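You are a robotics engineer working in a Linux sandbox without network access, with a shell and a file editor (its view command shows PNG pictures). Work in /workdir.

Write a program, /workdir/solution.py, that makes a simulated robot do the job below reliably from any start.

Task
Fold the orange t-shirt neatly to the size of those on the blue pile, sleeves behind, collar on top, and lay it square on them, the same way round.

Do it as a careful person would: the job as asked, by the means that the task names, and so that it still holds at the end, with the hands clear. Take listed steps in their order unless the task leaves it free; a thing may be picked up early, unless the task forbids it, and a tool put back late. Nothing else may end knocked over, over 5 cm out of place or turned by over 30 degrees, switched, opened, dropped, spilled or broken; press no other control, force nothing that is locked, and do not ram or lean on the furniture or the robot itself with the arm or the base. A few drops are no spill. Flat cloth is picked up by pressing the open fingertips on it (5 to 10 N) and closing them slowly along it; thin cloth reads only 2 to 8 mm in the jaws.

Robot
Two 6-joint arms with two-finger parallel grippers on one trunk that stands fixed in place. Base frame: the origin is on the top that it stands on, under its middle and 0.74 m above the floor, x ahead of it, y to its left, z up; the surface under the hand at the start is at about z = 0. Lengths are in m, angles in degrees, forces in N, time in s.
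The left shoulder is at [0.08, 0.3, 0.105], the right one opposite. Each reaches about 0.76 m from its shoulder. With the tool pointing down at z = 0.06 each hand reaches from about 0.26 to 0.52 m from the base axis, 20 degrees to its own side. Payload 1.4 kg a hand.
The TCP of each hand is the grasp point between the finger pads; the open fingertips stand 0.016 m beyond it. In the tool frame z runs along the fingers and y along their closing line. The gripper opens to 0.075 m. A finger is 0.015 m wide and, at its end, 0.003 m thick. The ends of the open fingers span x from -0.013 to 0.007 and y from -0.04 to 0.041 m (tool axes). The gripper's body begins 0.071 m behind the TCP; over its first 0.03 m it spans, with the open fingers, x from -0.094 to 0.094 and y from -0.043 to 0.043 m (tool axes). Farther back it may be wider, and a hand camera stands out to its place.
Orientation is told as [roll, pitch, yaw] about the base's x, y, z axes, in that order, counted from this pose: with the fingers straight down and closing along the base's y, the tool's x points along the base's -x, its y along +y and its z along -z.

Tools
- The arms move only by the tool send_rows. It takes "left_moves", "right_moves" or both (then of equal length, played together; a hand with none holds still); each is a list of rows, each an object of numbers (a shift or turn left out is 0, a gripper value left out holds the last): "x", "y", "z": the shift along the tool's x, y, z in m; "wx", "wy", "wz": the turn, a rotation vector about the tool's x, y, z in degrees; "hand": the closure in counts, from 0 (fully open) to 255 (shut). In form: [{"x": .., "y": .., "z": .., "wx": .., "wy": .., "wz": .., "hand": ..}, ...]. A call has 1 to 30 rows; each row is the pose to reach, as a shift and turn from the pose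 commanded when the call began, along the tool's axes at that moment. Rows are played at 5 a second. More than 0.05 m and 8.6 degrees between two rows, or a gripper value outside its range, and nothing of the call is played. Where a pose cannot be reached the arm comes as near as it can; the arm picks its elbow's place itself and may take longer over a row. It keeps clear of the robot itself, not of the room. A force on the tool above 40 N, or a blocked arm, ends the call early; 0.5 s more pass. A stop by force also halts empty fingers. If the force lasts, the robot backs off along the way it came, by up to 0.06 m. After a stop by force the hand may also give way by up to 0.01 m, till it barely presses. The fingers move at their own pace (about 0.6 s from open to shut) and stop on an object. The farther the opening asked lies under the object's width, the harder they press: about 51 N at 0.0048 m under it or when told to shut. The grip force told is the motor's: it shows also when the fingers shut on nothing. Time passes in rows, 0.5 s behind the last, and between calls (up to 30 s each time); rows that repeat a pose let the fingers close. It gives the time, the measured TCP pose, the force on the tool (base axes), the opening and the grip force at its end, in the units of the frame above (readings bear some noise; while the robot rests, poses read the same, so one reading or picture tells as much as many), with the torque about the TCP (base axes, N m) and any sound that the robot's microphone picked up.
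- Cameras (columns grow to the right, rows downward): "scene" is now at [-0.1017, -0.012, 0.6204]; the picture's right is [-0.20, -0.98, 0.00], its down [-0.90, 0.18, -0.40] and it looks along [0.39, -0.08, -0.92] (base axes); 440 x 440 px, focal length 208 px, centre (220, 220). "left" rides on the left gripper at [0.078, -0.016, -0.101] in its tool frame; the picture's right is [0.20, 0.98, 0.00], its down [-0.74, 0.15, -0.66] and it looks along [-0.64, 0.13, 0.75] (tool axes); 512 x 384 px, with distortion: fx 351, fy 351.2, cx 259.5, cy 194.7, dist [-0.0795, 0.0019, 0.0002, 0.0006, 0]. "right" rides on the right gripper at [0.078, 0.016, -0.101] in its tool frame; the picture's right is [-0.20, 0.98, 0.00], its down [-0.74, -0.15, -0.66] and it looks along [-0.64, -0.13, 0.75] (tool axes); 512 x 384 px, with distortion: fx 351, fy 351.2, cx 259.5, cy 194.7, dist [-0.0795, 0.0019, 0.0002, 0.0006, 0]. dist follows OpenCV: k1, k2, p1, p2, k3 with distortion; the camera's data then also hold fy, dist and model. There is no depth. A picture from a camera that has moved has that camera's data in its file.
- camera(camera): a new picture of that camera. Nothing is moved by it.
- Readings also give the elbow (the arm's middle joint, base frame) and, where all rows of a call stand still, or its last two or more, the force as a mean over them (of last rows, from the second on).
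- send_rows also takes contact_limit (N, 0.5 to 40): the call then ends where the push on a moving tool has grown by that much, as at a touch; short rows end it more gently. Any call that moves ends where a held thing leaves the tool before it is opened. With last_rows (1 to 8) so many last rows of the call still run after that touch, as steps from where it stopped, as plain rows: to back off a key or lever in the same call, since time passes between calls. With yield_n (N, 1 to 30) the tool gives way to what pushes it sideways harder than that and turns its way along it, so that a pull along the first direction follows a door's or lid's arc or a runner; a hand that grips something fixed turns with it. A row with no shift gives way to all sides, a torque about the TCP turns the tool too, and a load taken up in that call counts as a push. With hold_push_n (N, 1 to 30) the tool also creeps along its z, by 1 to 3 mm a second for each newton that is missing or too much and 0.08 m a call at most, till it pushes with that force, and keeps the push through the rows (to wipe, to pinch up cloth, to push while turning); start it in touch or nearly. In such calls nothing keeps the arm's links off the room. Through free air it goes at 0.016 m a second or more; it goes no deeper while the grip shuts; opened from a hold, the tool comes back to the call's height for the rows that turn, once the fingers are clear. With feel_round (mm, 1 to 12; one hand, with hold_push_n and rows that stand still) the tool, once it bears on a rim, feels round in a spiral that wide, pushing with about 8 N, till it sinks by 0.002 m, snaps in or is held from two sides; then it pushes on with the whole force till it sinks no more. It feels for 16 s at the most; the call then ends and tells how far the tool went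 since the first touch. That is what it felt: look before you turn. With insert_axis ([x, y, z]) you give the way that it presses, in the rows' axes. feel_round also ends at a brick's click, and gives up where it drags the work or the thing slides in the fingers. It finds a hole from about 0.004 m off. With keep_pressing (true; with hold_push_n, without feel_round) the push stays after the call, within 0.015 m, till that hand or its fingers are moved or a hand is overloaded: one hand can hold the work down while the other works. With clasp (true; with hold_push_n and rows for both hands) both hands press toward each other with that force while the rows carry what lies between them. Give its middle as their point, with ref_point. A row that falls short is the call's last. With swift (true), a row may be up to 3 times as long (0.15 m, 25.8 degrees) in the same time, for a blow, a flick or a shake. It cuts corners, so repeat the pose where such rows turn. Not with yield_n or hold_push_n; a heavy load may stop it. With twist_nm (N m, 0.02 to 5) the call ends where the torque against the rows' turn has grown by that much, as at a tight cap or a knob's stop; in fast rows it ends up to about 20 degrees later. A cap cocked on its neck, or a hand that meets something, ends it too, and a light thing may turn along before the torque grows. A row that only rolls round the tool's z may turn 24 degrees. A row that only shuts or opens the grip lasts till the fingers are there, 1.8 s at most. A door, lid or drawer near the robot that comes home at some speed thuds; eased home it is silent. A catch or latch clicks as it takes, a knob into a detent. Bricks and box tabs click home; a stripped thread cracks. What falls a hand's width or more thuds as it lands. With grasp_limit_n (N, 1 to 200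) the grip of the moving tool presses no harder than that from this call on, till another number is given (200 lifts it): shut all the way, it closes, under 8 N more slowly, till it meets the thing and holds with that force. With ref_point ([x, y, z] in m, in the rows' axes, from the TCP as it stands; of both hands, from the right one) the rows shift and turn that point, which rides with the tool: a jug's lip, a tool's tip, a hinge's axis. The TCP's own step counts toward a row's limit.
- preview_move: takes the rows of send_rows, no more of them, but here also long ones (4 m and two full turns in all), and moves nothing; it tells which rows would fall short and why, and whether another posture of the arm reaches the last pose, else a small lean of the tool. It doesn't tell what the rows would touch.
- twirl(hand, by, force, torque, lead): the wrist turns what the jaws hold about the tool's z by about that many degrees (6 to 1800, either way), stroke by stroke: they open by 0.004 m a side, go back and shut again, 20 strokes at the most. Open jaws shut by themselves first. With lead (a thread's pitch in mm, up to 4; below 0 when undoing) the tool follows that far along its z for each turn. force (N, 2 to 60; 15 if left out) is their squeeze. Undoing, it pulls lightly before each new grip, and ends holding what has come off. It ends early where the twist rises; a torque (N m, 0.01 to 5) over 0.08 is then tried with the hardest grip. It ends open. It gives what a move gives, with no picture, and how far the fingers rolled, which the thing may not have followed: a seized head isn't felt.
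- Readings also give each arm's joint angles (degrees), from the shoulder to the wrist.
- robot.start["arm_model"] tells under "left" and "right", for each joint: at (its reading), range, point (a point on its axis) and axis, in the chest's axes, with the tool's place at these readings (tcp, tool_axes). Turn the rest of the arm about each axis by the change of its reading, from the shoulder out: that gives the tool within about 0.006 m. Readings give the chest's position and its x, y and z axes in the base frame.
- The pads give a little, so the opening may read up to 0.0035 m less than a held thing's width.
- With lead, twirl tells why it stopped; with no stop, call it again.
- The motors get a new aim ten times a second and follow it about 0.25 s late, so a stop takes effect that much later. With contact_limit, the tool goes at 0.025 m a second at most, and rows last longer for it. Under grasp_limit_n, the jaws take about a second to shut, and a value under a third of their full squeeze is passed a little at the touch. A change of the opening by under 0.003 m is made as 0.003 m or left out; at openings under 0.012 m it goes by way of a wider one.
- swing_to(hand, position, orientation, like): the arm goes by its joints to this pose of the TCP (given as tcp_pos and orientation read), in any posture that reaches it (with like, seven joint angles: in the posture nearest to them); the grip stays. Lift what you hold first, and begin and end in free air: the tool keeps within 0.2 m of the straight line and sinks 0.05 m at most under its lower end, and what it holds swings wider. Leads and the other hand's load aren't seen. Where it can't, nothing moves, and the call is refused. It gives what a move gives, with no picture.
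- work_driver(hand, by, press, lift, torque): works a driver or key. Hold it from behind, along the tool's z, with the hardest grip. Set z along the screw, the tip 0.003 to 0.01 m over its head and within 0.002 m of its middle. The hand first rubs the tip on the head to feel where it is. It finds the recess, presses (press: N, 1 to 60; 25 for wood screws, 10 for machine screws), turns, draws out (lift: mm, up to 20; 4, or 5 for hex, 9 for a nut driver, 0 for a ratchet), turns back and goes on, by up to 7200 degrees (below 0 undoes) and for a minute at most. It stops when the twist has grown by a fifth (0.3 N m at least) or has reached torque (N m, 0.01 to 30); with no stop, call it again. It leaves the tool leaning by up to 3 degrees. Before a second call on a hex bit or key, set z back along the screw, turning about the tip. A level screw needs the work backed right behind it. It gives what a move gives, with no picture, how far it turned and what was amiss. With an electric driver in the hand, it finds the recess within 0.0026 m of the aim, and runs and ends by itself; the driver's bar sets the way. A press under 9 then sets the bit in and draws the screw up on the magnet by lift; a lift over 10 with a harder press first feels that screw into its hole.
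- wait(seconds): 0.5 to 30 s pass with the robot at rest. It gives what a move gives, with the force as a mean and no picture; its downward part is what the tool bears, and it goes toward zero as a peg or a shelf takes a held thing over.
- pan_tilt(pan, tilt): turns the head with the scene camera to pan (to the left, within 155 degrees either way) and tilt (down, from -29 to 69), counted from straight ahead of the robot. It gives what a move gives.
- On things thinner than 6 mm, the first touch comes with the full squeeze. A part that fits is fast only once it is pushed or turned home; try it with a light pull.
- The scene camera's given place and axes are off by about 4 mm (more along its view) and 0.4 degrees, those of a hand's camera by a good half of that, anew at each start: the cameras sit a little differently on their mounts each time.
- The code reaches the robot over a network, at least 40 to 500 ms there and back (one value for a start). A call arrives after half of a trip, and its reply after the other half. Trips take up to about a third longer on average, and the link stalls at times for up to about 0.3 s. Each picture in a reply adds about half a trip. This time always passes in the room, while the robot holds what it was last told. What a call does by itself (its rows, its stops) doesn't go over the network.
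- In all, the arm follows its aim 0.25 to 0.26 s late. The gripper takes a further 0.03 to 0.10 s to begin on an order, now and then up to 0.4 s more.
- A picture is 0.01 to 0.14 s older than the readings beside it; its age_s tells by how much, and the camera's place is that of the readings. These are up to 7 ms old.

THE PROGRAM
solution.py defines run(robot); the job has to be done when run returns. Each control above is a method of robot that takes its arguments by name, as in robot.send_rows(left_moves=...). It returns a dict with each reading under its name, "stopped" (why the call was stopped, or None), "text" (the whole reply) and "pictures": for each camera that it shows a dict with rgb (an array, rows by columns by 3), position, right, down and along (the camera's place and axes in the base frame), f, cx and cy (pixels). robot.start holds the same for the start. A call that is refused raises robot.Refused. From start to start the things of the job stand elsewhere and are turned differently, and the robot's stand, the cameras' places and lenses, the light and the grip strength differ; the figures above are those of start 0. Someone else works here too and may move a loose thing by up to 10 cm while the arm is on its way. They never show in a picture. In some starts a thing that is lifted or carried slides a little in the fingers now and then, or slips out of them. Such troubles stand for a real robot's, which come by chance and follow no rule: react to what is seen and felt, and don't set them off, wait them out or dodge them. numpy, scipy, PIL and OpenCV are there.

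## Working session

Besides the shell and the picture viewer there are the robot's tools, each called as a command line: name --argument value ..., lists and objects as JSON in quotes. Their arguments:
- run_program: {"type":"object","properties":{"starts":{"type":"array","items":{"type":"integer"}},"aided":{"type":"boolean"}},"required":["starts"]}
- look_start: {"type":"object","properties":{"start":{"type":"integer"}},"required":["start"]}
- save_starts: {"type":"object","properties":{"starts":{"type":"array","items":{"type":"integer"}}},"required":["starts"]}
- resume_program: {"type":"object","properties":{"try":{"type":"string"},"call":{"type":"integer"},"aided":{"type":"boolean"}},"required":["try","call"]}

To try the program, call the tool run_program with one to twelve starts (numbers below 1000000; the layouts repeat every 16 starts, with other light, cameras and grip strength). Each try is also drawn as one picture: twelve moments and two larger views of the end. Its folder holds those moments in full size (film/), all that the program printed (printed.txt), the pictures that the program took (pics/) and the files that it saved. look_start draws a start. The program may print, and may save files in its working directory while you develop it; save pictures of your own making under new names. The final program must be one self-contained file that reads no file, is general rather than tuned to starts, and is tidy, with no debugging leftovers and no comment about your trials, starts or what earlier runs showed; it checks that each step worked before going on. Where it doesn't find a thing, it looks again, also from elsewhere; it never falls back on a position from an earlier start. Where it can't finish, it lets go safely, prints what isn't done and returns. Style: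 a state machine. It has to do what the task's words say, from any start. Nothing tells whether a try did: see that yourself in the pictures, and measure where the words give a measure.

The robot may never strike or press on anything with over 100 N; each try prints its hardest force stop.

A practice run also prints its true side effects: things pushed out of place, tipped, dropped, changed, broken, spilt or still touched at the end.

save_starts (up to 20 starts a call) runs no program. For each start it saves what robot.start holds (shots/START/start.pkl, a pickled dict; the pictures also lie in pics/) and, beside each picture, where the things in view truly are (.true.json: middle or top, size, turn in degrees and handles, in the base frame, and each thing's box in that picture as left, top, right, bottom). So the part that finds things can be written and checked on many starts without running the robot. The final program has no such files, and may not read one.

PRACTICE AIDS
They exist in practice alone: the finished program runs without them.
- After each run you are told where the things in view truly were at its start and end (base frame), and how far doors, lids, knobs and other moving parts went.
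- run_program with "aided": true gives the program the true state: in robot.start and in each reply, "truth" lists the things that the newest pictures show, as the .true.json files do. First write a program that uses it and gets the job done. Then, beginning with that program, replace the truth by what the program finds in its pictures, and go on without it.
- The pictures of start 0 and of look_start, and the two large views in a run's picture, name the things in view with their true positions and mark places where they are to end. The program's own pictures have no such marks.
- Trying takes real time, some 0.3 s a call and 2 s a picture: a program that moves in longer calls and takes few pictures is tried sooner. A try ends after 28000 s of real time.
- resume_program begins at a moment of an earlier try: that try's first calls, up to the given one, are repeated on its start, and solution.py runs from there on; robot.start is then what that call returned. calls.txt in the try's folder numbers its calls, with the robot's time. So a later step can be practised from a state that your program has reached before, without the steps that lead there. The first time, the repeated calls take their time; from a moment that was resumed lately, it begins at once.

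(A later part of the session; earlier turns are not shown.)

run_program --starts '[48,49,50,51,52,54,56,57,58,59,61,63]' --aided true

```text
start 48: the program ran to its end; ended at 314 s after 155 calls; force stops 0; side effects: none; picture: runs/082_start48/film.png
truly, at the start (base frame, m): orange t-shirt middle [0.203, -0.054, 0.028], its own corners (two of the hem, then the upper outer ends) [[0.143, -0.027, 0.002], [0.159, -0.118, 0.002], [0.186, -0.149, 0.001], [0.17, 0.034, 0.001]], the middle of its top edge [0.299, -0.088, 0.002], 20% lying open; folded blue t-shirt middle [0.266, 0.238, 0.031], turned -60.0 degrees; folded blue t-shirt middle [0.272, 0.243, 0.01], turned -62.0 degrees
truly, at the end (base frame, m): orange t-shirt middle [0.374, -0.08, 0.004], its own corners (two of the hem, then the upper outer ends) [[0.267, -0.329, 0.015], [0.554, -0.27, 0.008], [0.588, 0.071, 0.011], [0.186, -0.002, 0.001]], the middle of its top edge [0.332, 0.109, 0.002], 94% lying open; folded blue t-shirt middle [0.266, 0.238, 0.031], turned -60.0 degrees; folded blue t-shirt middle [0.272, 0.243, 0.01], turned -62.0 degrees
CAP

start 49: the program ran to its end; ended at 333 s after 170 calls; force stops 0; side effects: none; picture: runs/082_start49/film.png
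truly, at the start (base frame, m): orange t-shirt middle [0.357, 0.169, 0.028], its own corners (two of the hem, then the upper outer ends) [[0.418, 0.147, 0.002], [0.396, 0.236, 0.002], [0.367, 0.265, 0.001], [0.395, 0.084, 0.001]], the middle of its top edge [0.258, 0.197, 0.002], 20% lying open; folded blue t-shirt middle [0.404, -0.183, 0.031], turned 81.0 degrees; folded blue t-shirt middle [0.394, -0.181, 0.01], turned 78.0 degrees
truly, at the end (base frame, m): orange t-shirt middle [0.434, -0.21, 0.06], its own corners (two of the hem, then the upper outer ends) [[0.356, -0.217, 0.055], [0.382, -0.18, 0.054], [0.389, -0.223, 0.062], [0.434, -0.218, 0.057]], the middle of its top edge [0.333, -0.143, 0.051], 27% lying open; folded blue t-shirt middle [0.413, -0.184, 0.031], turned 80.0 degrees; folded blue t-shirt middle [0.398, -0.181, 0.01], turned 78.0 degrees
CAP

start 50: the program ran to its end; ended at 296 s after 140 calls; force stops 0; side effects: trial tee is still touched; picture: runs/082_start50/film.png
truly, at the start (base frame, m): orange t-shirt middle [0.31, 0.121, 0.028], its own corners (two of the hem, then the upper outer ends) [[0.375, 0.123, 0.002], [0.321, 0.198, 0.002], [0.284, 0.214, 0.001], [0.377, 0.056, 0.001]], the middle of its top edge [0.208, 0.11, 0.002], 20% lying open; folded blue t-shirt middle [0.365, -0.209, 0.031], turned 78.0 degrees; folded blue t-shirt middle [0.356, -0.207, 0.01], turned 75.0 degrees
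truly, at the end (base frame, m): orange t-shirt middle [0.346, 0.2, 0.007], its own corners (two of the hem, then the upper outer ends) [[0.157, 0.048, 0.015], [0.239, 0.341, 0.01], [0.4, 0.355, 0.001], [0.44, -0.032, 0.008]], the middle of its top edge [0.499, 0.191, 0.043], 76% lying open; folded blue t-shirt middle [0.365, -0.209, 0.031], turned 78.0 degrees; folded blue t-shirt middle [0.356, -0.207, 0.01], turned 75.0 degrees
spread: the fingers keep closing on nothing
turn_over: the fingers keep closing on nothing
spread: the fingers keep closing on nothing
CAP

start 51: the program ran to its end; ended at 358 s after 179 calls; force stops 0; side effects: none; picture: runs/082_start51/film.png
truly, at the start (base frame, m): orange t-shirt middle [0.297, 0.196, 0.028], its own corners (two of the hem, then the upper outer ends) [[0.361, 0.206, 0.002], [0.299, 0.274, 0.002], [0.26, 0.286, 0.001], [0.371, 0.14, 0.001]], the middle of its top edge [0.197, 0.173, 0.002], 20% lying open; folded blue t-shirt middle [0.352, -0.151, 0.031], turned 81.0 degrees; folded blue t-shirt middle [0.342, -0.148, 0.01], turned 78.0 degrees
truly, at the end (base frame, m): orange t-shirt middle [0.414, -0.147, 0.058], its own corners (two of the hem, then the upper outer ends) [[0.333, -0.189, 0.045], [0.345, -0.14, 0.057], [0.364, -0.162, 0.064], [0.406, -0.145, 0.074]], the middle of its top edge [0.29, -0.152, 0.054], 23% lying open; folded blue t-shirt middle [0.352, -0.151, 0.031], turned 81.0 degrees; folded blue t-shirt middle [0.342, -0.148, 0.01], turned 78.0 degrees
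CAP

start 52: the program ran to its end; ended at 302 s after 159 calls; force stops 0; side effects: none; picture: runs/082_start52/film.png
truly, at the start (base frame, m): orange t-shirt middle [0.183, -0.14, 0.028], its own corners (two of the hem, then the upper outer ends) [[0.125, -0.11, 0.002], [0.136, -0.202, 0.002], [0.161, -0.234, 0.001], [0.156, -0.051, 0.001]], the middle of its top edge [0.277, -0.18, 0.002], 20% lying open; folded blue t-shirt middle [0.247, 0.321, 0.031], turned -88.0 degrees; folded blue t-shirt middle [0.257, 0.325, 0.01], turned -91.0 degrees
truly, at the end (base frame, m): orange t-shirt middle [0.361, -0.075, 0.007], its own corners (two of the hem, then the upper outer ends) [[0.16, -0.062, 0.02], [0.28, -0.275, 0.008], [0.564, -0.161, 0.017], [0.374, 0.056, 0.003]], the middle of its top edge [0.52, 0.011, 0.005], 78% lying open; folded blue t-shirt middle [0.247, 0.321, 0.031], turned -88.0 degrees; folded blue t-shirt middle [0.257, 0.325, 0.01], turned -91.0 degrees
CAP

start 54: the program ran to its end; ended at 295 s after 150 calls; force stops 0; side effects: none; picture: runs/082_start54/film.png
truly, at the start (base frame, m): orange t-shirt middle [0.305, 0.12, 0.028], its own corners (two of the hem, then the upper outer ends) [[0.37, 0.119, 0.002], [0.321, 0.196, 0.002], [0.284, 0.215, 0.001], [0.368, 0.052, 0.001]], the middle of its top edge [0.203, 0.116, 0.002], 20% lying open; folded blue t-shirt middle [0.347, -0.284, 0.031], turned 66.0 degrees; folded blue t-shirt middle [0.338, -0.289, 0.01], turned 64.0 degrees
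truly, at the end (base frame, m): orange t-shirt middle [0.332, 0.156, 0.005], its own corners (two of the hem, then the upper outer ends) [[0.258, 0.339, 0.008], [0.401, 0.366, 0.002], [0.581, 0.076, 0.0], [0.158, 0.01, 0.012]], the middle of its top edge [0.354, -0.031, 0.002], 85% lying open; folded blue t-shirt middle [0.347, -0.284, 0.031], turned 66.0 degrees; folded blue t-shirt middle [0.338, -0.289, 0.01], turned 64.0 degrees
turn_over: a move ended early: stopped in row 6 (left hand): the held thing left the tool; the commanded pose is now the measured one
CAP

start 56: the program ran to its end; ended at 315 s after 175 calls; force stops 0; side effects: none; picture: runs/082_start56/film.png
truly, at the start (base frame, m): orange t-shirt middle [0.347, 0.228, 0.028], its own corners (two of the hem, then the upper outer ends) [[0.41, 0.211, 0.002], [0.381, 0.298, 0.002], [0.35, 0.325, 0.001], [0.392, 0.146, 0.001]], the middle of its top edge [0.247, 0.248, 0.002], 21% lying open; folded blue t-shirt middle [0.226, -0.108, 0.031], turned 109.0 degrees; folded blue t-shirt middle [0.218, -0.118, 0.01], turned 106.0 degrees
truly, at the end (base frame, m): orange t-shirt middle [0.344, 0.211, 0.005], its own corners (two of the hem, then the upper outer ends) [[0.507, 0.414, 0.002], [0.254, 0.448, 0.019], [0.301, 0.1, 0.007], [0.548, 0.072, 0.005]], the middle of its top edge [0.291, 0.017, 0.004], 83% lying open; folded blue t-shirt middle [0.226, -0.108, 0.031], turned 109.0 degrees; folded blue t-shirt middle [0.218, -0.118, 0.01], turned 106.0 degrees; gripper finger middle [0.255, 0.879, 0.032], turned 85.0 degrees
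spread: the fingers keep closing on nothing
CAP

start 57: the program ran to its end; ended at 300 s after 158 calls; force stops 0; side effects: none; picture: runs/082_start57/film.png
truly, at the start (base frame, m): orange t-shirt middle [0.259, 0.08, 0.028], its own corners (two of the hem, then the upper outer ends) [[0.324, 0.072, 0.002], [0.282, 0.153, 0.002], [0.248, 0.175, 0.001], [0.316, 0.005, 0.001]], the middle of its top edge [0.157, 0.084, 0.002], 21% lying open; folded blue t-shirt middle [0.326, -0.16, 0.031], turned 81.0 degrees; folded blue t-shirt middle [0.317, -0.157, 0.01], turned 79.0 degrees
truly, at the end (base frame, m): orange t-shirt middle [0.35, 0.197, 0.005], its own corners (two of the hem, then the upper outer ends) [[0.105, 0.099, 0.015], [0.175, 0.384, 0.009], [0.478, 0.362, 0.019], [0.444, -0.01, 0.021]], the middle of its top edge [0.542, 0.158, -0.018], 90% lying open; folded blue t-shirt middle [0.326, -0.16, 0.031], turned 81.0 degrees; folded blue t-shirt middle [0.317, -0.157, 0.01], turned 79.0 degrees
CAP

start 58: the program ran to its end; ended at 310 s after 178 calls; force stops 0; side effects: none; picture: runs/082_start58/film.png
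truly, at the start (base frame, m): orange t-shirt middle [0.249, 0.245, 0.028], its own corners (two of the hem, then the upper outer ends) [[0.307, 0.215, 0.002], [0.296, 0.306, 0.002], [0.272, 0.339, 0.001], [0.276, 0.156, 0.001]], the middle of its top edge [0.155, 0.285, 0.002], 20% lying open; folded blue t-shirt middle [0.309, -0.168, 0.031], turned 87.0 degrees; folded blue t-shirt middle [0.299, -0.168, 0.01], turned 84.0 degrees
truly, at the end (base frame, m): orange t-shirt middle [0.36, 0.196, 0.003], its own corners (two of the hem, then the upper outer ends) [[0.118, 0.08, 0.002], [0.169, 0.38, 0.002], [0.526, 0.345, 0.013], [0.449, -0.018, 0.013]], the middle of its top edge [0.538, 0.16, -0.024], 93% lying open; folded blue t-shirt middle [0.309, -0.168, 0.031], turned 87.0 degrees; folded blue t-shirt middle [0.299, -0.168, 0.01], turned 84.0 degrees
turn_over: the fingers keep closing on nothing
CAP

start 59: the program ran to its end; ended at 298 s after 128 calls; force stops 0; side effects: none; picture: runs/082_start59/film.png
truly, at the start (base frame, m): orange t-shirt middle [0.16, 0.06, 0.028], its own corners (two of the hem, then the upper outer ends) [[0.184, 0.121, 0.002], [0.094, 0.101, 0.002], [0.064, 0.074, 0.001], [0.246, 0.096, 0.001]], the middle of its top edge [0.13, -0.037, 0.002], 21% lying open; folded blue t-shirt middle [0.587, 0.073, 0.031], turned 165.0 degrees; folded blue t-shirt middle [0.587, 0.064, 0.01], turned 162.0 degrees
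truly, at the end (base frame, m): orange t-shirt middle [0.348, -0.113, 0.005], its own corners (two of the hem, then the upper outer ends) [[0.119, -0.043, 0.019], [0.225, -0.33, 0.018], [0.538, -0.22, 0.019], [0.386, 0.129, 0.019]], the middle of its top edge [0.511, -0.035, 0.002], 87% lying open
CAP

start 61: the program ran to its end; ended at 310 s after 134 calls; force stops 0; side effects: none; picture: runs/082_start61/film.png
truly, at the start (base frame, m): orange t-shirt middle [0.205, 0.106, 0.028], its own corners (two of the hem, then the upper outer ends) [[0.27, 0.109, 0.002], [0.215, 0.183, 0.002], [0.178, 0.199, 0.001], [0.273, 0.042, 0.001]], the middle of its top edge [0.103, 0.094, 0.002], 20% lying open; folded blue t-shirt middle [0.277, -0.289, 0.031], turned 109.0 degrees; folded blue t-shirt middle [0.268, -0.299, 0.01], turned 106.0 degrees
truly, at the end (base frame, m): orange t-shirt middle [0.247, 0.147, 0.006], its own corners (two of the hem, then the upper outer ends) [[0.453, 0.291, 0.014], [0.436, -0.016, 0.004], [0.13, -0.091, 0.014], [0.197, 0.373, 0.001]], the middle of its top edge [0.246, 0.135, 0.006], 72% lying open; folded blue t-shirt middle [0.277, -0.289, 0.031], turned 109.0 degrees; folded blue t-shirt middle [0.268, -0.299, 0.01], turned 106.0 degrees
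CAP

start 63: the program ran to its end; ended at 292 s after 153 calls; force stops 0; side effects: none; picture: runs/082_start63/film.png
truly, at the start (base frame, m): orange t-shirt middle [0.281, 0.118, 0.028], its own corners (two of the hem, then the upper outer ends) [[0.341, 0.092, 0.002], [0.326, 0.182, 0.002], [0.299, 0.213, 0.001], [0.313, 0.031, 0.001]], the middle of its top edge [0.185, 0.153, 0.002], 21% lying open; folded blue t-shirt middle [0.286, -0.184, 0.031], turned 89.0 degrees; folded blue t-shirt middle [0.276, -0.186, 0.01], turned 87.0 degrees
truly, at the end (base frame, m): orange t-shirt middle [0.245, 0.172, 0.006], its own corners (two of the hem, then the upper outer ends) [[0.457, 0.317, 0.01], [0.426, 0.024, 0.002], [0.108, -0.051, 0.01], [0.192, 0.414, 0.007]], the middle of its top edge [0.221, 0.163, 0.006], 71% lying open; folded blue t-shirt middle [0.286, -0.184, 0.031], turned 89.0 degrees; folded blue t-shirt middle [0.276, -0.186, 0.01], turned 87.0 degrees
CAP
```

```bash
cd /workdir; ls; wc -l src/*.py; ls dev; for d in runs/082_*; do echo $d; ls $d | grep '^t[0-9]' | tr '\n' ' '; echo; done
```

```text
dev
pics
runs
shots
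solution.py
src
src_068
start0
  366 src/a_arm.py
  125 src/b_see.py
  198 src/c_things.py
  258 src/d_moves.py
  217 src/e_plan.py
  127 src/e_tow.py
  373 src/f_job.py
 1664 total
__pycache__
a_arm_old.txt
big.py
body.py
body2.py
calib.py
cams.py
cap.py
cl.sh
common.py
common_old.txt
crop.py
dbg.py
dig.sh
dry.py
e1.py
e2.py
e3.py
e4.py
e5.py
e6.py
e7.py
ed.py
end0.py
exp1.py
exp10.py
exp11.py
exp12.py
exp13.py
exp14.py
exp15.py
exp16.py
exp17.py
exp18.py
exp19.py
exp2.py
exp20.py
exp21.py
exp22.py
exp23.py
exp24.py
exp25.py
exp26.py
exp27.py
exp28.py
exp29.py
exp3.py
exp30.py
exp31.py
exp32.py
exp4.py
exp5.py
exp6.py
exp7.py
exp8.py
exp9.py
fake.py
feas.py
feas2.py
fitcol.py
fitcol2.py
fitcol3.py
fk.py
kin.py
last.sh
lasts.py
layouts.py
ld.py
lib0.py
mk.sh
mont.py
pick.py
pinches.py
probe.py
reachmap.py
sheet.py
show.py
spans.py
t_bar.py
t_box.py
t_cal.py
t_corn.py
t_cross.py
t_face.py
t_fit.py
t_kin.py
t_lay.py
t_pair.py
t_pile.py
t_plan.py
t_ref.py
t_tow.py
t_track.py
top.py
tow.py
tr.py
v_pile.py
zoom.py
runs/082_start48
t005_spre_0.28D.jpg t022_turn32_0.74U.jpg t036_turn12_1.17U.jpg t054_fold_1.22U.jpg t070_second_0.71.jpg t071_spre_0.71D.jpg t084_spre_0.62D.jpg t097_turn23_0.68D.jpg t114_turn10_1.17D.jpg t128_turn23_1.11D.jpg t143_turn12_1.21U.jpg 
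runs/082_start49
t005_spre_0.26U.jpg t016_spre_0.40D.jpg t032_spre_0.59D.jpg t045_spre_0.60D.jpg t060_turn54_0.92U.jpg t076_turn23_0.89D.jpg t090_turn30_1.00U.jpg t104_fold_1.08U.jpg t122_second_0.81.jpg t132_strip.jpg t147_crossed.jpg t152_packet.jpg t160_watch.jpg t162_watch.jpg t164_watch.jpg t166_watch.jpg t170_packet.jpg 
runs/082_start50
t005_spre_0.27U.jpg t019_spre_0.28U.jpg t037_turn01_0.76D.jpg t050_turn45_0.83U.jpg t066_turn32_0.97U.jpg t082_turn32_1.00U.jpg t095_turn45_1.06D.jpg t112_turn23_0.85D.jpg t126_spre_0.95D.jpg 
runs/082_start51
t005_spre_0.27U.jpg t028_spre_0.67D.jpg t042_spre_0.60D.jpg t056_turn45_0.81D.jpg t072_turn23_0.85D.jpg t088_turn21_1.06D.jpg t101_turn30_1.11D.jpg t116_fold_0.94U.jpg t132_second_0.84.jpg t142_strip.jpg t157_crossed.jpg t162_packet.jpg t169_watch.jpg t171_watch.jpg t173_watch.jpg t175_watch.jpg t179_packet.jpg 
runs/082_start52
t005_spre_0.28D.jpg t017_spre_0.45U.jpg t030_spre_0.68U.jpg t045_turn23_0.94D.jpg t060_spre_0.82U.jpg t073_turn03_0.97D.jpg t088_spre_0.77D.jpg t102_turn12_1.02U.jpg t118_spre_0.91U.jpg t132_turn10_0.74U.jpg t145_turn23_0.80D.jpg 
runs/082_start54
t005_spre_0.26U.jpg t026_turn01_0.78D.jpg t040_spre_0.40D.jpg t052_turn32_0.89U.jpg t067_turn45_0.97D.jpg t083_turn23_0.99D.jpg t098_turn21_1.16D.jpg t112_turn30_1.15D.jpg t126_spre_0.84U.jpg t139_spre_0.42U.jpg 
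runs/082_start56
t005_spre_0.25U.jpg t019_spre_0.31U.jpg t035_turn32_0.69U.jpg t050_turn21_1.03D.jpg t063_turn21_1.11D.jpg t078_turn21_1.17D.jpg t092_turn21_1.15D.jpg t106_turn21_1.16D.jpg t120_turn21_1.18D.jpg t134_turn21_1.17D.jpg t148_turn21_1.15D.jpg t162_turn30_1.17D.jpg 
runs/082_start57
t005_spre_0.27U.jpg t016_spre_0.43D.jpg t032_spre_0.39U.jpg t045_spre_0.53D.jpg t058_spre_0.74D.jpg t071_spre_0.64U.jpg t084_spre_0.48U.jpg t097_turn45_0.71D.jpg t113_turn23_0.88D.jpg t128_turn45_0.89D.jpg t145_turn23_0.78D.jpg 
runs/082_start58
t005_spre_0.26U.jpg t027_turn54_0.70U.jpg t044_turn23_0.76D.jpg t060_turn21_1.21D.jpg t076_turn54_0.99U.jpg t092_turn54_0.80D.jpg t106_turn23_0.92D.jpg t121_turn23_0.91U.jpg t136_turn23_0.93U.jpg t151_turn23_0.98U.jpg t165_turn23_0.99U.jpg 
runs/082_start59
t005_spre_0.30D.jpg t019_spre_0.61D.jpg t033_spre_0.63U.jpg t046_spre_0.74D.jpg t060_spre_0.43D.jpg t073_spre_0.48D.jpg t086_spre_0.73D.jpg t099_turn54_1.23U.jpg t116_turn23_0.97D.jpg 
runs/082_start61
t005_spre_0.27U.jpg t021_spre_0.60U.jpg t034_spre_0.57U.jpg t049_spre_0.62D.jpg t065_spre_0.64U.jpg t078_spre_0.66D.jpg t091_spre_0.57U.jpg t104_turn23_0.78D.jpg t119_turn54_0.77U.jpg 
runs/082_start63
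t005_spre_0.26U.jpg t023_spre_0.66D.jpg t036_spre_0.57D.jpg t049_turn32_0.93D.jpg t065_turn23_0.87U.jpg t080_turn30_0.96U.jpg t094_turn21_1.16D.jpg t110_turn21_0.98D.jpg t126_spre_1.00D.jpg t139_turn54_0.79U.jpg 
```

```bash
cd /workdir; cat src/f_job.py
```

```text
# ---------------------------------------------------------------- the job

HEAD_POSES = ((0, 55), (30, 55), (-30, 55), (0, 38))
CORNER_BITE = 0.028
HEAP_AREA = 0.042
FLAT_SCORE, TURNED_SCORE = 0.97, 0.86       # of a flat shirt; turned over, it has its near sleeve folded in
STRIP_SIZE = (0.39, 0.46), (0.165, 0.212)   # lengths and widths that are good enough
PACKET_SIZE = (0.205, 0.252), (0.165, 0.213)
EDGE_MISS = (0.016, 0.023)                  # from the pile's edges: near enough at once, and after some more tows
MOST_LAYS, MOST_TOWS, MOST_TROUBLES = 32, 3, 16


class Take:
    """A way to take the shirt up: the state that does it, the grips, and where the shirt is then laid."""

    def __init__(self, state, grips, lay, patch, hold=None, trusts=None):
        self.state, self.grips, self.lay, self.patch, self.hold, self.trusts = state, grips, lay, patch, hold, trusts
        self.spots = [grip.spot for grip in grips.values()]

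    def feasible(self, hands):
        line = self.spots[0] - self.spots[-1]
        turn = self.lay.slant - heading(-left_of(line)) if line.any() else 0.0
        try:
            choose_frames(hands, self.grips, self.lay.ends(np.linalg.norm(line)), turn)
        except Trouble:
            return False
        return True

    def repeats(self, missed):
        return any(len(old) == len(self.spots) and np.abs(np.subtract(old, self.spots)).max() < 0.02 for old in missed)


def kind_of(hold):
    return "top" if hold in TOP_HOLDS else "hem" if hold in HEM_HOLDS else hold


class Job:
    """The state machine: each state is a method that does one step and returns the next state."""

    def __init__(self, robot):
        self.robot, self.table = robot, Table()
        self.hands = Hands(robot, self.table)
        self.head = self.planner = self.picture = self.shirt = self.take = self.packet = None
        self.floor = 0.0                    # the height of what the shirt lies on
        self.down = None                    # the way from collar to hem, where the last step tells it
        self.flat_score = FLAT_SCORE
        self.missed = []                    # spots at which the cloth, as it lies now, could not be pinched
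        self.ends = []                      # where the hands last let go, and how surely each held a corner
        self.holds_used, self.troubled = [], []
        self.lays = self.doubts = self.tows = 0
        self.resume = self.assess

    # ---- looking

    def look(self):
        """A top view of the shirt with the hands out of the way; the head turns till shirt and pile are both seen."""
        park(self.hands)
        for head in HEAD_POSES:
            if head != self.head:
                self.robot.pan_tilt(pan=head[0], tilt=head[1])
                self.head = head
            self.take_picture()
            cloth = MAP_XY[orange_patch(top_view(self.picture, self.table.pile_top))]
            if self.table.pile is not None and len(cloth) * CELL ** 2 > 0.005:
                if self.planner is None or np.linalg.norm(self.table.pile.centre - self.planner.pile.centre) > 0.02:
                    self.planner, pile = Planner(self.hands), self.table.pile
                    self.robot.note("pile", pile.centre.round(3), np.degrees(heading(pile.axis)).round(), pile.length, pile.width, self.table.far, self.table.edge, self.table.room)  # DBG
                self.floor = self.table.floor(cloth.mean(0))
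                return top_view(self.picture, self.floor + CLOTH_TOP)
        raise Trouble("the shirt or the pile is not to be seen")

    def take_picture(self):
        self.picture, table = self.hands.picture("scene"), self.table
        if table.pile is None:
            measure_table(table, self.picture)
            table.pile = find_pile(self.picture, table.pile_top)
        else:
            table.pile = track_pile(self.picture, table.pile, table.pile_top)

    def goal(self):
        """The packet's place on the pile; its axis points away from the collar."""
        return self.packet.moved(self.table.pile.centre, -self.table.pile.axis)

    # ---- getting the shirt flat

    def assess(self):
        """Chooses the best thing to do with the shirt as it lies, of those that the arms can do."""
        view = self.look()
        self.shirt = Shirt(view, self.down)
        if self.shirt.score < 0.55 and self.down is not None:
            self.shirt, self.down = Shirt(view), None
        shirt = self.shirt  # DBG
        self.robot.note("FIT %.2f up %d exp %d" % (shirt.score, shirt.face_up, self.down is not None), [float(round(shirt.shows(uv, 0.05), 2)) for uv in HANDLES], "hem %.2f" % shirt.shows([0, SHIRT_LENGTH], 0.15, 0.022))  # DBG
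        self.lays, self.tows = self.lays + 1, 0
        if self.lays > MOST_LAYS:
            return self.give_up
        flat, handles = self.shirt.score > self.flat_score - 0.02 * self.doubts, self.open_handles()
        self.doubts += not flat and self.shirt.score > 0.8 and self.holds_used[-1:] > [] and self.holds_used[-1] not in TOP_HOLDS
        for self.take in itertools.chain(self.takes_to_fold(handles) if flat else [], self.takes_to_turn(handles, flat),
                                         self.takes_to_spread()):
            if not self.take.repeats(self.missed) and self.take.feasible(self.hands):
                save_top(self.robot, view, "%s%s_%.2f%s" % (self.take.state.__name__[:4], "" if self.take.hold is None else "%d%d" % self.take.hold, shirt.score, "U" if shirt.face_up else "D"), self.take.spots, [shirt.point(SHIRT_OUTLINE)] if shirt.score > 0.55 else [])  # DBG
                return self.take.state
        self.missed = []
        raise Trouble("no hand can get at the shirt")

    def open_handles(self):
        """Grips for those of the shoulders, hem corners and sleeves that lie open."""
        shirt, corners, handles = self.shirt, corners_of(self.shirt.patch), {}
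        hem_open = shirt.shows([0, SHIRT_LENGTH], 0.15, within=0.022) > 0.5
        for k, uv in enumerate(HANDLES):
            if not corners or shirt.score < (0.55 if self.down is not None else 0.6 if k in HEMS else 0.66):
                continue
            spot = shirt.point(uv)
            tip, inward, _ = min(corners, key=lambda corner: np.linalg.norm(corner[0] + CORNER_BITE * corner[1] - spot))
            astray = np.linalg.norm(tip + CORNER_BITE * inward - spot)
            if k in SHOULDERS and shirt.shows(uv, 0.045) > 0.8:
                handles[k] = Grip(spot, shirt.down)
            elif k in SLEEVES and astray < 0.06 or k in HEMS and astray < 0.04 and hem_open:
                handles[k] = Grip(tip + CORNER_BITE * inward, inward)
        return handles

    def takes_to_fold(self, handles):
        shirt, planner = self.shirt, self.planner
        shoulder, hem = FOLD_HOLD[0] * [planner.first_side, 1], HEMS[planner.first_side > 0]
        if shirt.face_up and hem in handles and shirt.shows(shoulder, 0.06) > 0.75:
            grips = planner.by_hand([Grip(shirt.point(shoulder), shirt.across, opening=0.04, slack=15, border=False), handles[hem]])
            if planner.pair_cost(*(grip.spot for grip in grips)) < 3:
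                yield Take(self.fold_first_side, dict(zip(SIDES, grips)), planner.fold_lay, shirt.patch)

    def takes_to_turn(self, handles, flat):
        """Two of the handles, those first that lead to the first fold soonest."""
        costs = {}
        for hold, to_go in self.planner.to_go.items():
            if set(hold) <= set(handles) and (flat or hold not in SIDE_HOLDS):
                costs[hold] = to_go + self.planner.pair_cost(*(handles[k].spot for k in hold))
                costs[hold] += 0.5 * self.holds_used.count(hold) + 3 * (kind_of(hold) in map(kind_of, self.holds_used[-1:]))
        self.robot.note("holds", {k: float(c.round(1)) for k, c in costs.items()})  # DBG
        for hold in sorted(costs, key=costs.get):
            if costs[hold] < BARRED:
                yield Take(self.turn_over, {side: handles[k] for side, k in zip(SIDES, hold)}, self.planner.best_lay[hold],
                           self.shirt.patch, hold=hold)

    def takes_to_spread(self):
        """Two points far apart that are likely corners of the shirt, or else one that a hand can get."""
        heaped = self.shirt.patch.sum() * CELL ** 2 < HEAP_AREA
        patch = orange_patch(top_view(self.picture, self.floor + HEAP_TOP)) if heaped else self.shirt.patch
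        tips, inwards, sharpness = map(np.array, zip(*corners_of(patch)))
        bite, opening, rise = (0.035, 0.065, 0.002) if heaped else (CORNER_BITE, 0.048, 0.0)
        grips = [Grip(spot, inward, opening, floor=self.table.floor(spot) + rise) for spot, inward in zip(tips + bite * inwards, inwards)]
        hung = distance_to_segment(tips, self.ends[0][0], self.ends[-1][0] + 1e-6) if self.ends else np.ones(len(tips))
        trusts, fresh = 0.3 * sharpness + 0.7 * hung / hung.max(), np.ones(len(tips), bool)
        for end, trust in self.ends:
            held = np.linalg.norm(tips - end, axis=1) < 0.06
            trusts[held], fresh[held] = trust * (0.8 + 0.2 * sharpness[held]), False
        merits = {}
        for i, j in itertools.permutations(range(len(grips)), 2):
            span = np.linalg.norm(grips[i].spot - grips[j].spot)
            if span > 0.12 and (fresh[i] or fresh[j]):
                merits[("left", i), ("right", j)] = (trusts[i] + trusts[j] + min(span, 0.45)
                                                     - 0.5 * self.planner.pair_cost(grips[i].spot, grips[j].spot))
        for side, k in itertools.product(SIDES, range(len(grips))):
            merits[(side, k),] = trusts[k] - 2 - 0.3 * sample(self.planner.pinching[side], grips[k].spot)
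        for picks in sorted(merits, key=merits.get, reverse=True):
            yield Take(self.spread, {side: grips[k] for side, k in picks}, self.planner.usual_lay, None if heaped else patch,
                       trusts=[trusts[k] for _, k in picks])

    def pick_up(self):
        self.missed.append(self.take.spots)
        pinch(self.hands, self.take.grips, self.take.patch)
        self.ends, self.missed, self.down, self.flat_score = [], [], None, FLAT_SCORE
        return Held(self.hands, tuple(self.take.grips))

    def spread(self):
        """Hangs the cloth up by two of its corners and lays it out."""
        held = self.pick_up()
        held.hang(self.take.lay, 0.43, 0.04)
        wide, depth = held.span > 0.455, loose_depth(held.span)
        lay, held.span = self.planner.loose_lay(held.span)
        held.lay_down(lay, depth)
        let_go(self.hands, held.sides)
        self.ends = [(lay.ends(held.span)[side], trust * (0.95 if wide else 0.55)) for side, trust in zip(held.sides, self.take.trusts)]
        self.holds_used.append(None)
        return self.assess

    def turn_over(self):
        """Hangs the shirt up by two of its handles and lays it down flat."""
        lay, points = self.take.lay, HANDLES[list(self.take.hold)]
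        held = self.pick_up()
        self.holds_used.append(self.take.hold)
        held.hang(lay, hanging_depth(points), 0.015)
        held.lay_down(lay, hanging_depth(points))
        let_go(self.hands, SIDES)
        self.ends, self.down = [(end, 0.6) for end in lay.ends(held.span).values()], lay.way(points, [0, 1])
        if self.take.hold in SIDE_HOLDS and as_held(points, points)[1] != self.shirt.face_up:
            self.flat_score = TURNED_SCORE
        return self.assess

    # ---- folding

    def fold_first_side(self):
        """Hangs the shirt up by the first fold's line and lays it face down, that side on its back."""
        lay, hold = self.take.lay, self.planner.fold_hold
        held = self.pick_up()
        self.holds_used = []
        held.hang(lay, hanging_depth(hold), 0.008)
        held.lay_down(lay, hanging_depth(hold))
        self.down, hem_hand = lay.way(hold, [0, 1]), other(self.planner.collar_hand)
        fold_over(self.hands, lay.way(hold, [-self.planner.first_side, 0]), {hem_hand: HEM_HOLD[0] - STRIP_WIDTH / 2 - 0.006})
        let_go(self.hands, SIDES)
        return self.fold_second_side

    def fold_second_side(self):
        """Takes the far sleeve and hem corner and turns that side over."""
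        view, planner = self.look(), self.planner
        shirt, mirror = Shirt(view, self.down, face_up=False), [planner.first_side, 1]
        u, v = (shirt.own(outline_of(shirt.patch)) * mirror).T
        on_edge, ends = (u > 0.04) & (v > 0.06) & (v < 0.39), np.array([0.05, 0.41])
        edge = np.polyval(np.polyfit(v[on_edge], u[on_edge], 1), ends) if on_edge.sum() > 50 else 0 * ends
        line = shirt.point(np.c_[edge - edge.mean() / 2 - 0.75 * STRIP_WIDTH, ends] * mirror)
        sleeve, hem = np.argmax(-u - (v > 0.22)), np.argmax(v - u)
        spots = shirt.point(np.array([[u[sleeve] + 0.028, v[sleeve]], [u[hem] + 0.02, v[hem] - 0.014]]) * mirror)
        self.robot.note("FOLD1 fit %.2f" % shirt.score, "edge", edge.round(3), "sleeve %.3f %.3f hem %.3f %.3f" % (u[sleeve], v[sleeve], u[hem], v[hem]))  # DBG
        save_top(self.robot, view, "second_%.2f" % shirt.score, spots, [shirt.point(SHIRT_OUTLINE), line])  # DBG
        if shirt.score < 0.72 or np.abs(edge - STRIP_WIDTH / 2).max() > 0.033 or not -0.18 < u[hem] < -0.13 or v[hem] < 0.39:
            return self.assess
        self.down, inward = shirt.down, planner.first_side * shirt.across
        grips = {side: Grip(spot, inward, opening=0.04, slack=45) for side, spot in zip(SIDES, planner.by_hand(spots))}
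        reach = {side: abs((grip.spot - line[0]) @ left_of(unit(line[1] - line[0]))) for side, grip in grips.items()}
        choose_frames(self.hands, grips, {side: grip.spot + 2 * reach[side] * inward for side, grip in grips.items()})
        pinch(self.hands, grips, shirt.patch)
        fold_over(self.hands, inward, reach)
        let_go(self.hands, SIDES)
        return self.fold_across

    def fold_across(self):
        """Takes the strip's shoulders and carries them back to its hem, which brings the collar on top."""
        view = self.look()
        strip = Folded(self.picture, [0.008], -self.down)
        self.robot.note("STRIP", strip.centre.round(3), np.degrees(heading(strip.axis)).round(), "%.3f x %.3f fill %.2f over %.3f" % (strip.length, strip.width, strip.fill, strip.overhang))  # DBG
        save_top(self.robot, view, "strip", [], [strip.corners()[[0, 1, 2, 3, 0]]])  # DBG
        if not strip.neat(*STRIP_SIZE):
            return self.assess
        self.down = -strip.axis
        grips, advance, goals, frames = choose_crossing(self.hands, self.planner, strip)
        goals = sight_goals(self.hands, goals, frames, self.down, strip.patch)
        pinch(self.hands, grips, strip.patch)
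        self.hands.follow(cross_paths(grips, advance, goals, frames), step=0.035)
        let_go(self.hands, SIDES, gap=0.035)
        return self.smooth

    def smooth(self):
        """Strokes the upper half toward the collar, which may have curled back."""
        view = self.look()
        packet = Folded(self.picture, PACKET_LEVELS, -self.down)
        self.robot.note("CROSSED %.3f x %.3f fill %.2f over %.3f" % (packet.length, packet.width, packet.fill, packet.overhang))  # DBG
        save_top(self.robot, view, "crossed", [], [packet.corners()[[0, 1, 2, 3, 0]]])  # DBG
        if packet.length > 0.29:
            return self.assess
        start, end = (packet.point(packet.length / 2 - way, 0) for way in (0.125, 0.255))
        side = min(SIDES, key=lambda side: sample(self.planner.reach[side], np.array([start, end])).sum())
        grip = Grip(start, left_of(packet.axis), opening=0.055, slack=10, border=False)
        choose_frames(self.hands, {side: grip}, {side: end})
        stroke(self.hands, side, grip, end)
        return self.inspect

    # ---- laying it on the pile

    def inspect(self):
        """Measures the packet where it lies: the job is done, or it has to be towed, or folded anew."""
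        view = self.look()
        self.packet = packet = Folded(self.picture, self.floor + PACKET_LEVELS, -self.down)
        self.down, pile = -packet.axis, self.table.pile
        miss = np.abs(pile.own(packet.corners()) - pile.own(pile.corners()[[2, 3, 0, 1]])).max()
        self.robot.note("PACKET %.3f x %.3f fill %.2f over %.3f" % (packet.length, packet.width, packet.fill, packet.overhang), "print", print_shows(view, orange_patch(view)), "miss %.3f" % miss, "off", self.goal().own(packet.centre).round(3), "turn %.0f" % np.degrees(nearest_turn(heading(packet.axis) - heading(-pile.axis), 0)))  # DBG
        save_top(self.robot, top_view(self.picture, self.floor + 0.014), "packet", [], [packet.corners()[[0, 1, 2, 3, 0]], pile.corners()[[0, 1, 2, 3, 0]]])  # DBG
        in_reach_of_goal = self.floor == 0 or self.goal().own(packet.centre)[0] < 0.008 and self.tows < MOST_TOWS
        if packet.neat(*PACKET_SIZE) and print_shows(view, orange_patch(view)):
            if miss < EDGE_MISS[0] or miss < EDGE_MISS[1] and not in_reach_of_goal:
                return self.finish
            if in_reach_of_goal:
                return self.tow
        self.down = None
        return self.assess

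    def tow(self):
        """Tows the packet onto the pile, steers it into line as the scene camera sees it, and sets it down."""
        self.tows += 1
        tow, tails, angles = choose_tow(self.hands, self.packet, self.goal(), self.floor)
        pinch(self.hands, {tow.side: tow.grip}, self.packet.patch)
        try:
            tow.draw(tails, angles)
            for attempt in range(3):
                seen, goal = self.watch(tow, 0.55), self.goal()
                if attempt > 0 and abs(goal.own(tail_of(seen))[1]) < 0.009:
                    break
                tow.steer(tail_of(seen), goal, TOW_SHORT)
            tow.lower(0.01 * goal.axis, 0.018)
            seen, goal = self.watch(tow, 0.7), self.goal()
            tail, front = goal.own(np.array([tail_of(seen), bite_of(seen)]))
            tow.lower((goal.own(tail_of(goal)) - tail)[0] * goal.axis + (0.5 * tail[1] - front[1]) * left_of(goal.axis), 0.014)
            tow.let_go()
        finally:
            self.down = -direction(tow.angle)
        return self.inspect

    def watch(self, tow, share):
        """Where the packet is while it is towed over the pile."""
        self.take_picture()
        seen = self.packet.found_again(self.picture, self.table.pile_top, tow.expected(self.packet), share)
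        self.robot.note("watch tail", (self.goal().own(tail_of(seen)) - self.goal().own(tail_of(self.goal()))).round(3), "turn %.0f" % np.degrees(nearest_turn(heading(seen.axis) - heading(self.goal().axis), 0)), "pile", self.table.pile.centre.round(3))  # DBG
        save_top(self.robot, top_view(self.picture, self.table.pile_top + 0.014), "watch", [self.hands.tip(tow.side)], [seen.corners()[[0, 1, 2, 3, 0]], self.table.pile.corners()[[0, 1, 2, 3, 0]]])  # DBG
        return seen

    # ---- endings and troubles

    def finish(self):
        print("The shirt is folded and lies square on the pile.")

    def after_trouble(self, state):
        """The state to go to when this one has failed; the later steps are tried again if the cloth still allows it."""
        self.troubled.append((state, self.lays))
        if state == self.give_up:
            return None
        if state != self.recover:
            again = {self.fold_second_side: state, self.fold_across: state, self.smooth: state, self.tow: self.inspect}
            self.resume = again.get(state, self.assess) if self.troubled.count(self.troubled[-1]) < 3 else self.assess
        return self.recover if len(self.troubled) < MOST_TROUBLES else self.give_up

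    def recover(self):
        self.put_down()
        return self.resume

    def give_up(self):
        print("Not done: the shirt does not lie neatly folded on the pile.")
        self.put_down()
        park(self.hands)

    def put_down(self):
        """Lays down what the hands hold and opens them."""
        hands = self.hands
        holding = tuple(side for side in SIDES if hands.holds(side))
        height = max((hands.tip(side)[2] for side in holding), default=0)
        try:
            if height > 0.2:
                park(hands, [side for side in SIDES if side not in holding])
                held = Held(hands, holding)
                lay, held.span = self.planner.loose_lay(held.span)
                held.lay_down(lay, np.clip(height - HANG_CLEAR, 0.3, 0.42))
            elif holding:
                spots = {side: hands.tip(side)[:2] for side in holding}
                hands.follow({side: [(at(spot, self.table.floor(spot) + 0.025), None, None)] for side, spot in spots.items()})
        finally:
            hands.follow({side: [(hands.tip(side) + [0, 0, 0.003], None, FULL_OPENING)] * 3 for side in SIDES})


def run(robot):
    robot = Spy(robot)  # DBG
    job = Job(robot)
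    state = job.assess
    while state is not None:
        robot.note("STATE", state.__name__)  # DBG
        if robot.clock > TIME_CAP and state == job.assess: print("CAP"); break  # DBG
        try:
            state = state()
        except (Trouble, robot.r.Refused) as trouble:
            robot.note("TROUBLE", trouble)  # DBG
            print(f"{state.__name__}: {trouble}")
            state = job.after_trouble(state)
        except Exception:  # DBG
            robot.note("EXC", traceback.format_exc()); print("EXC"); break  # DBG
```

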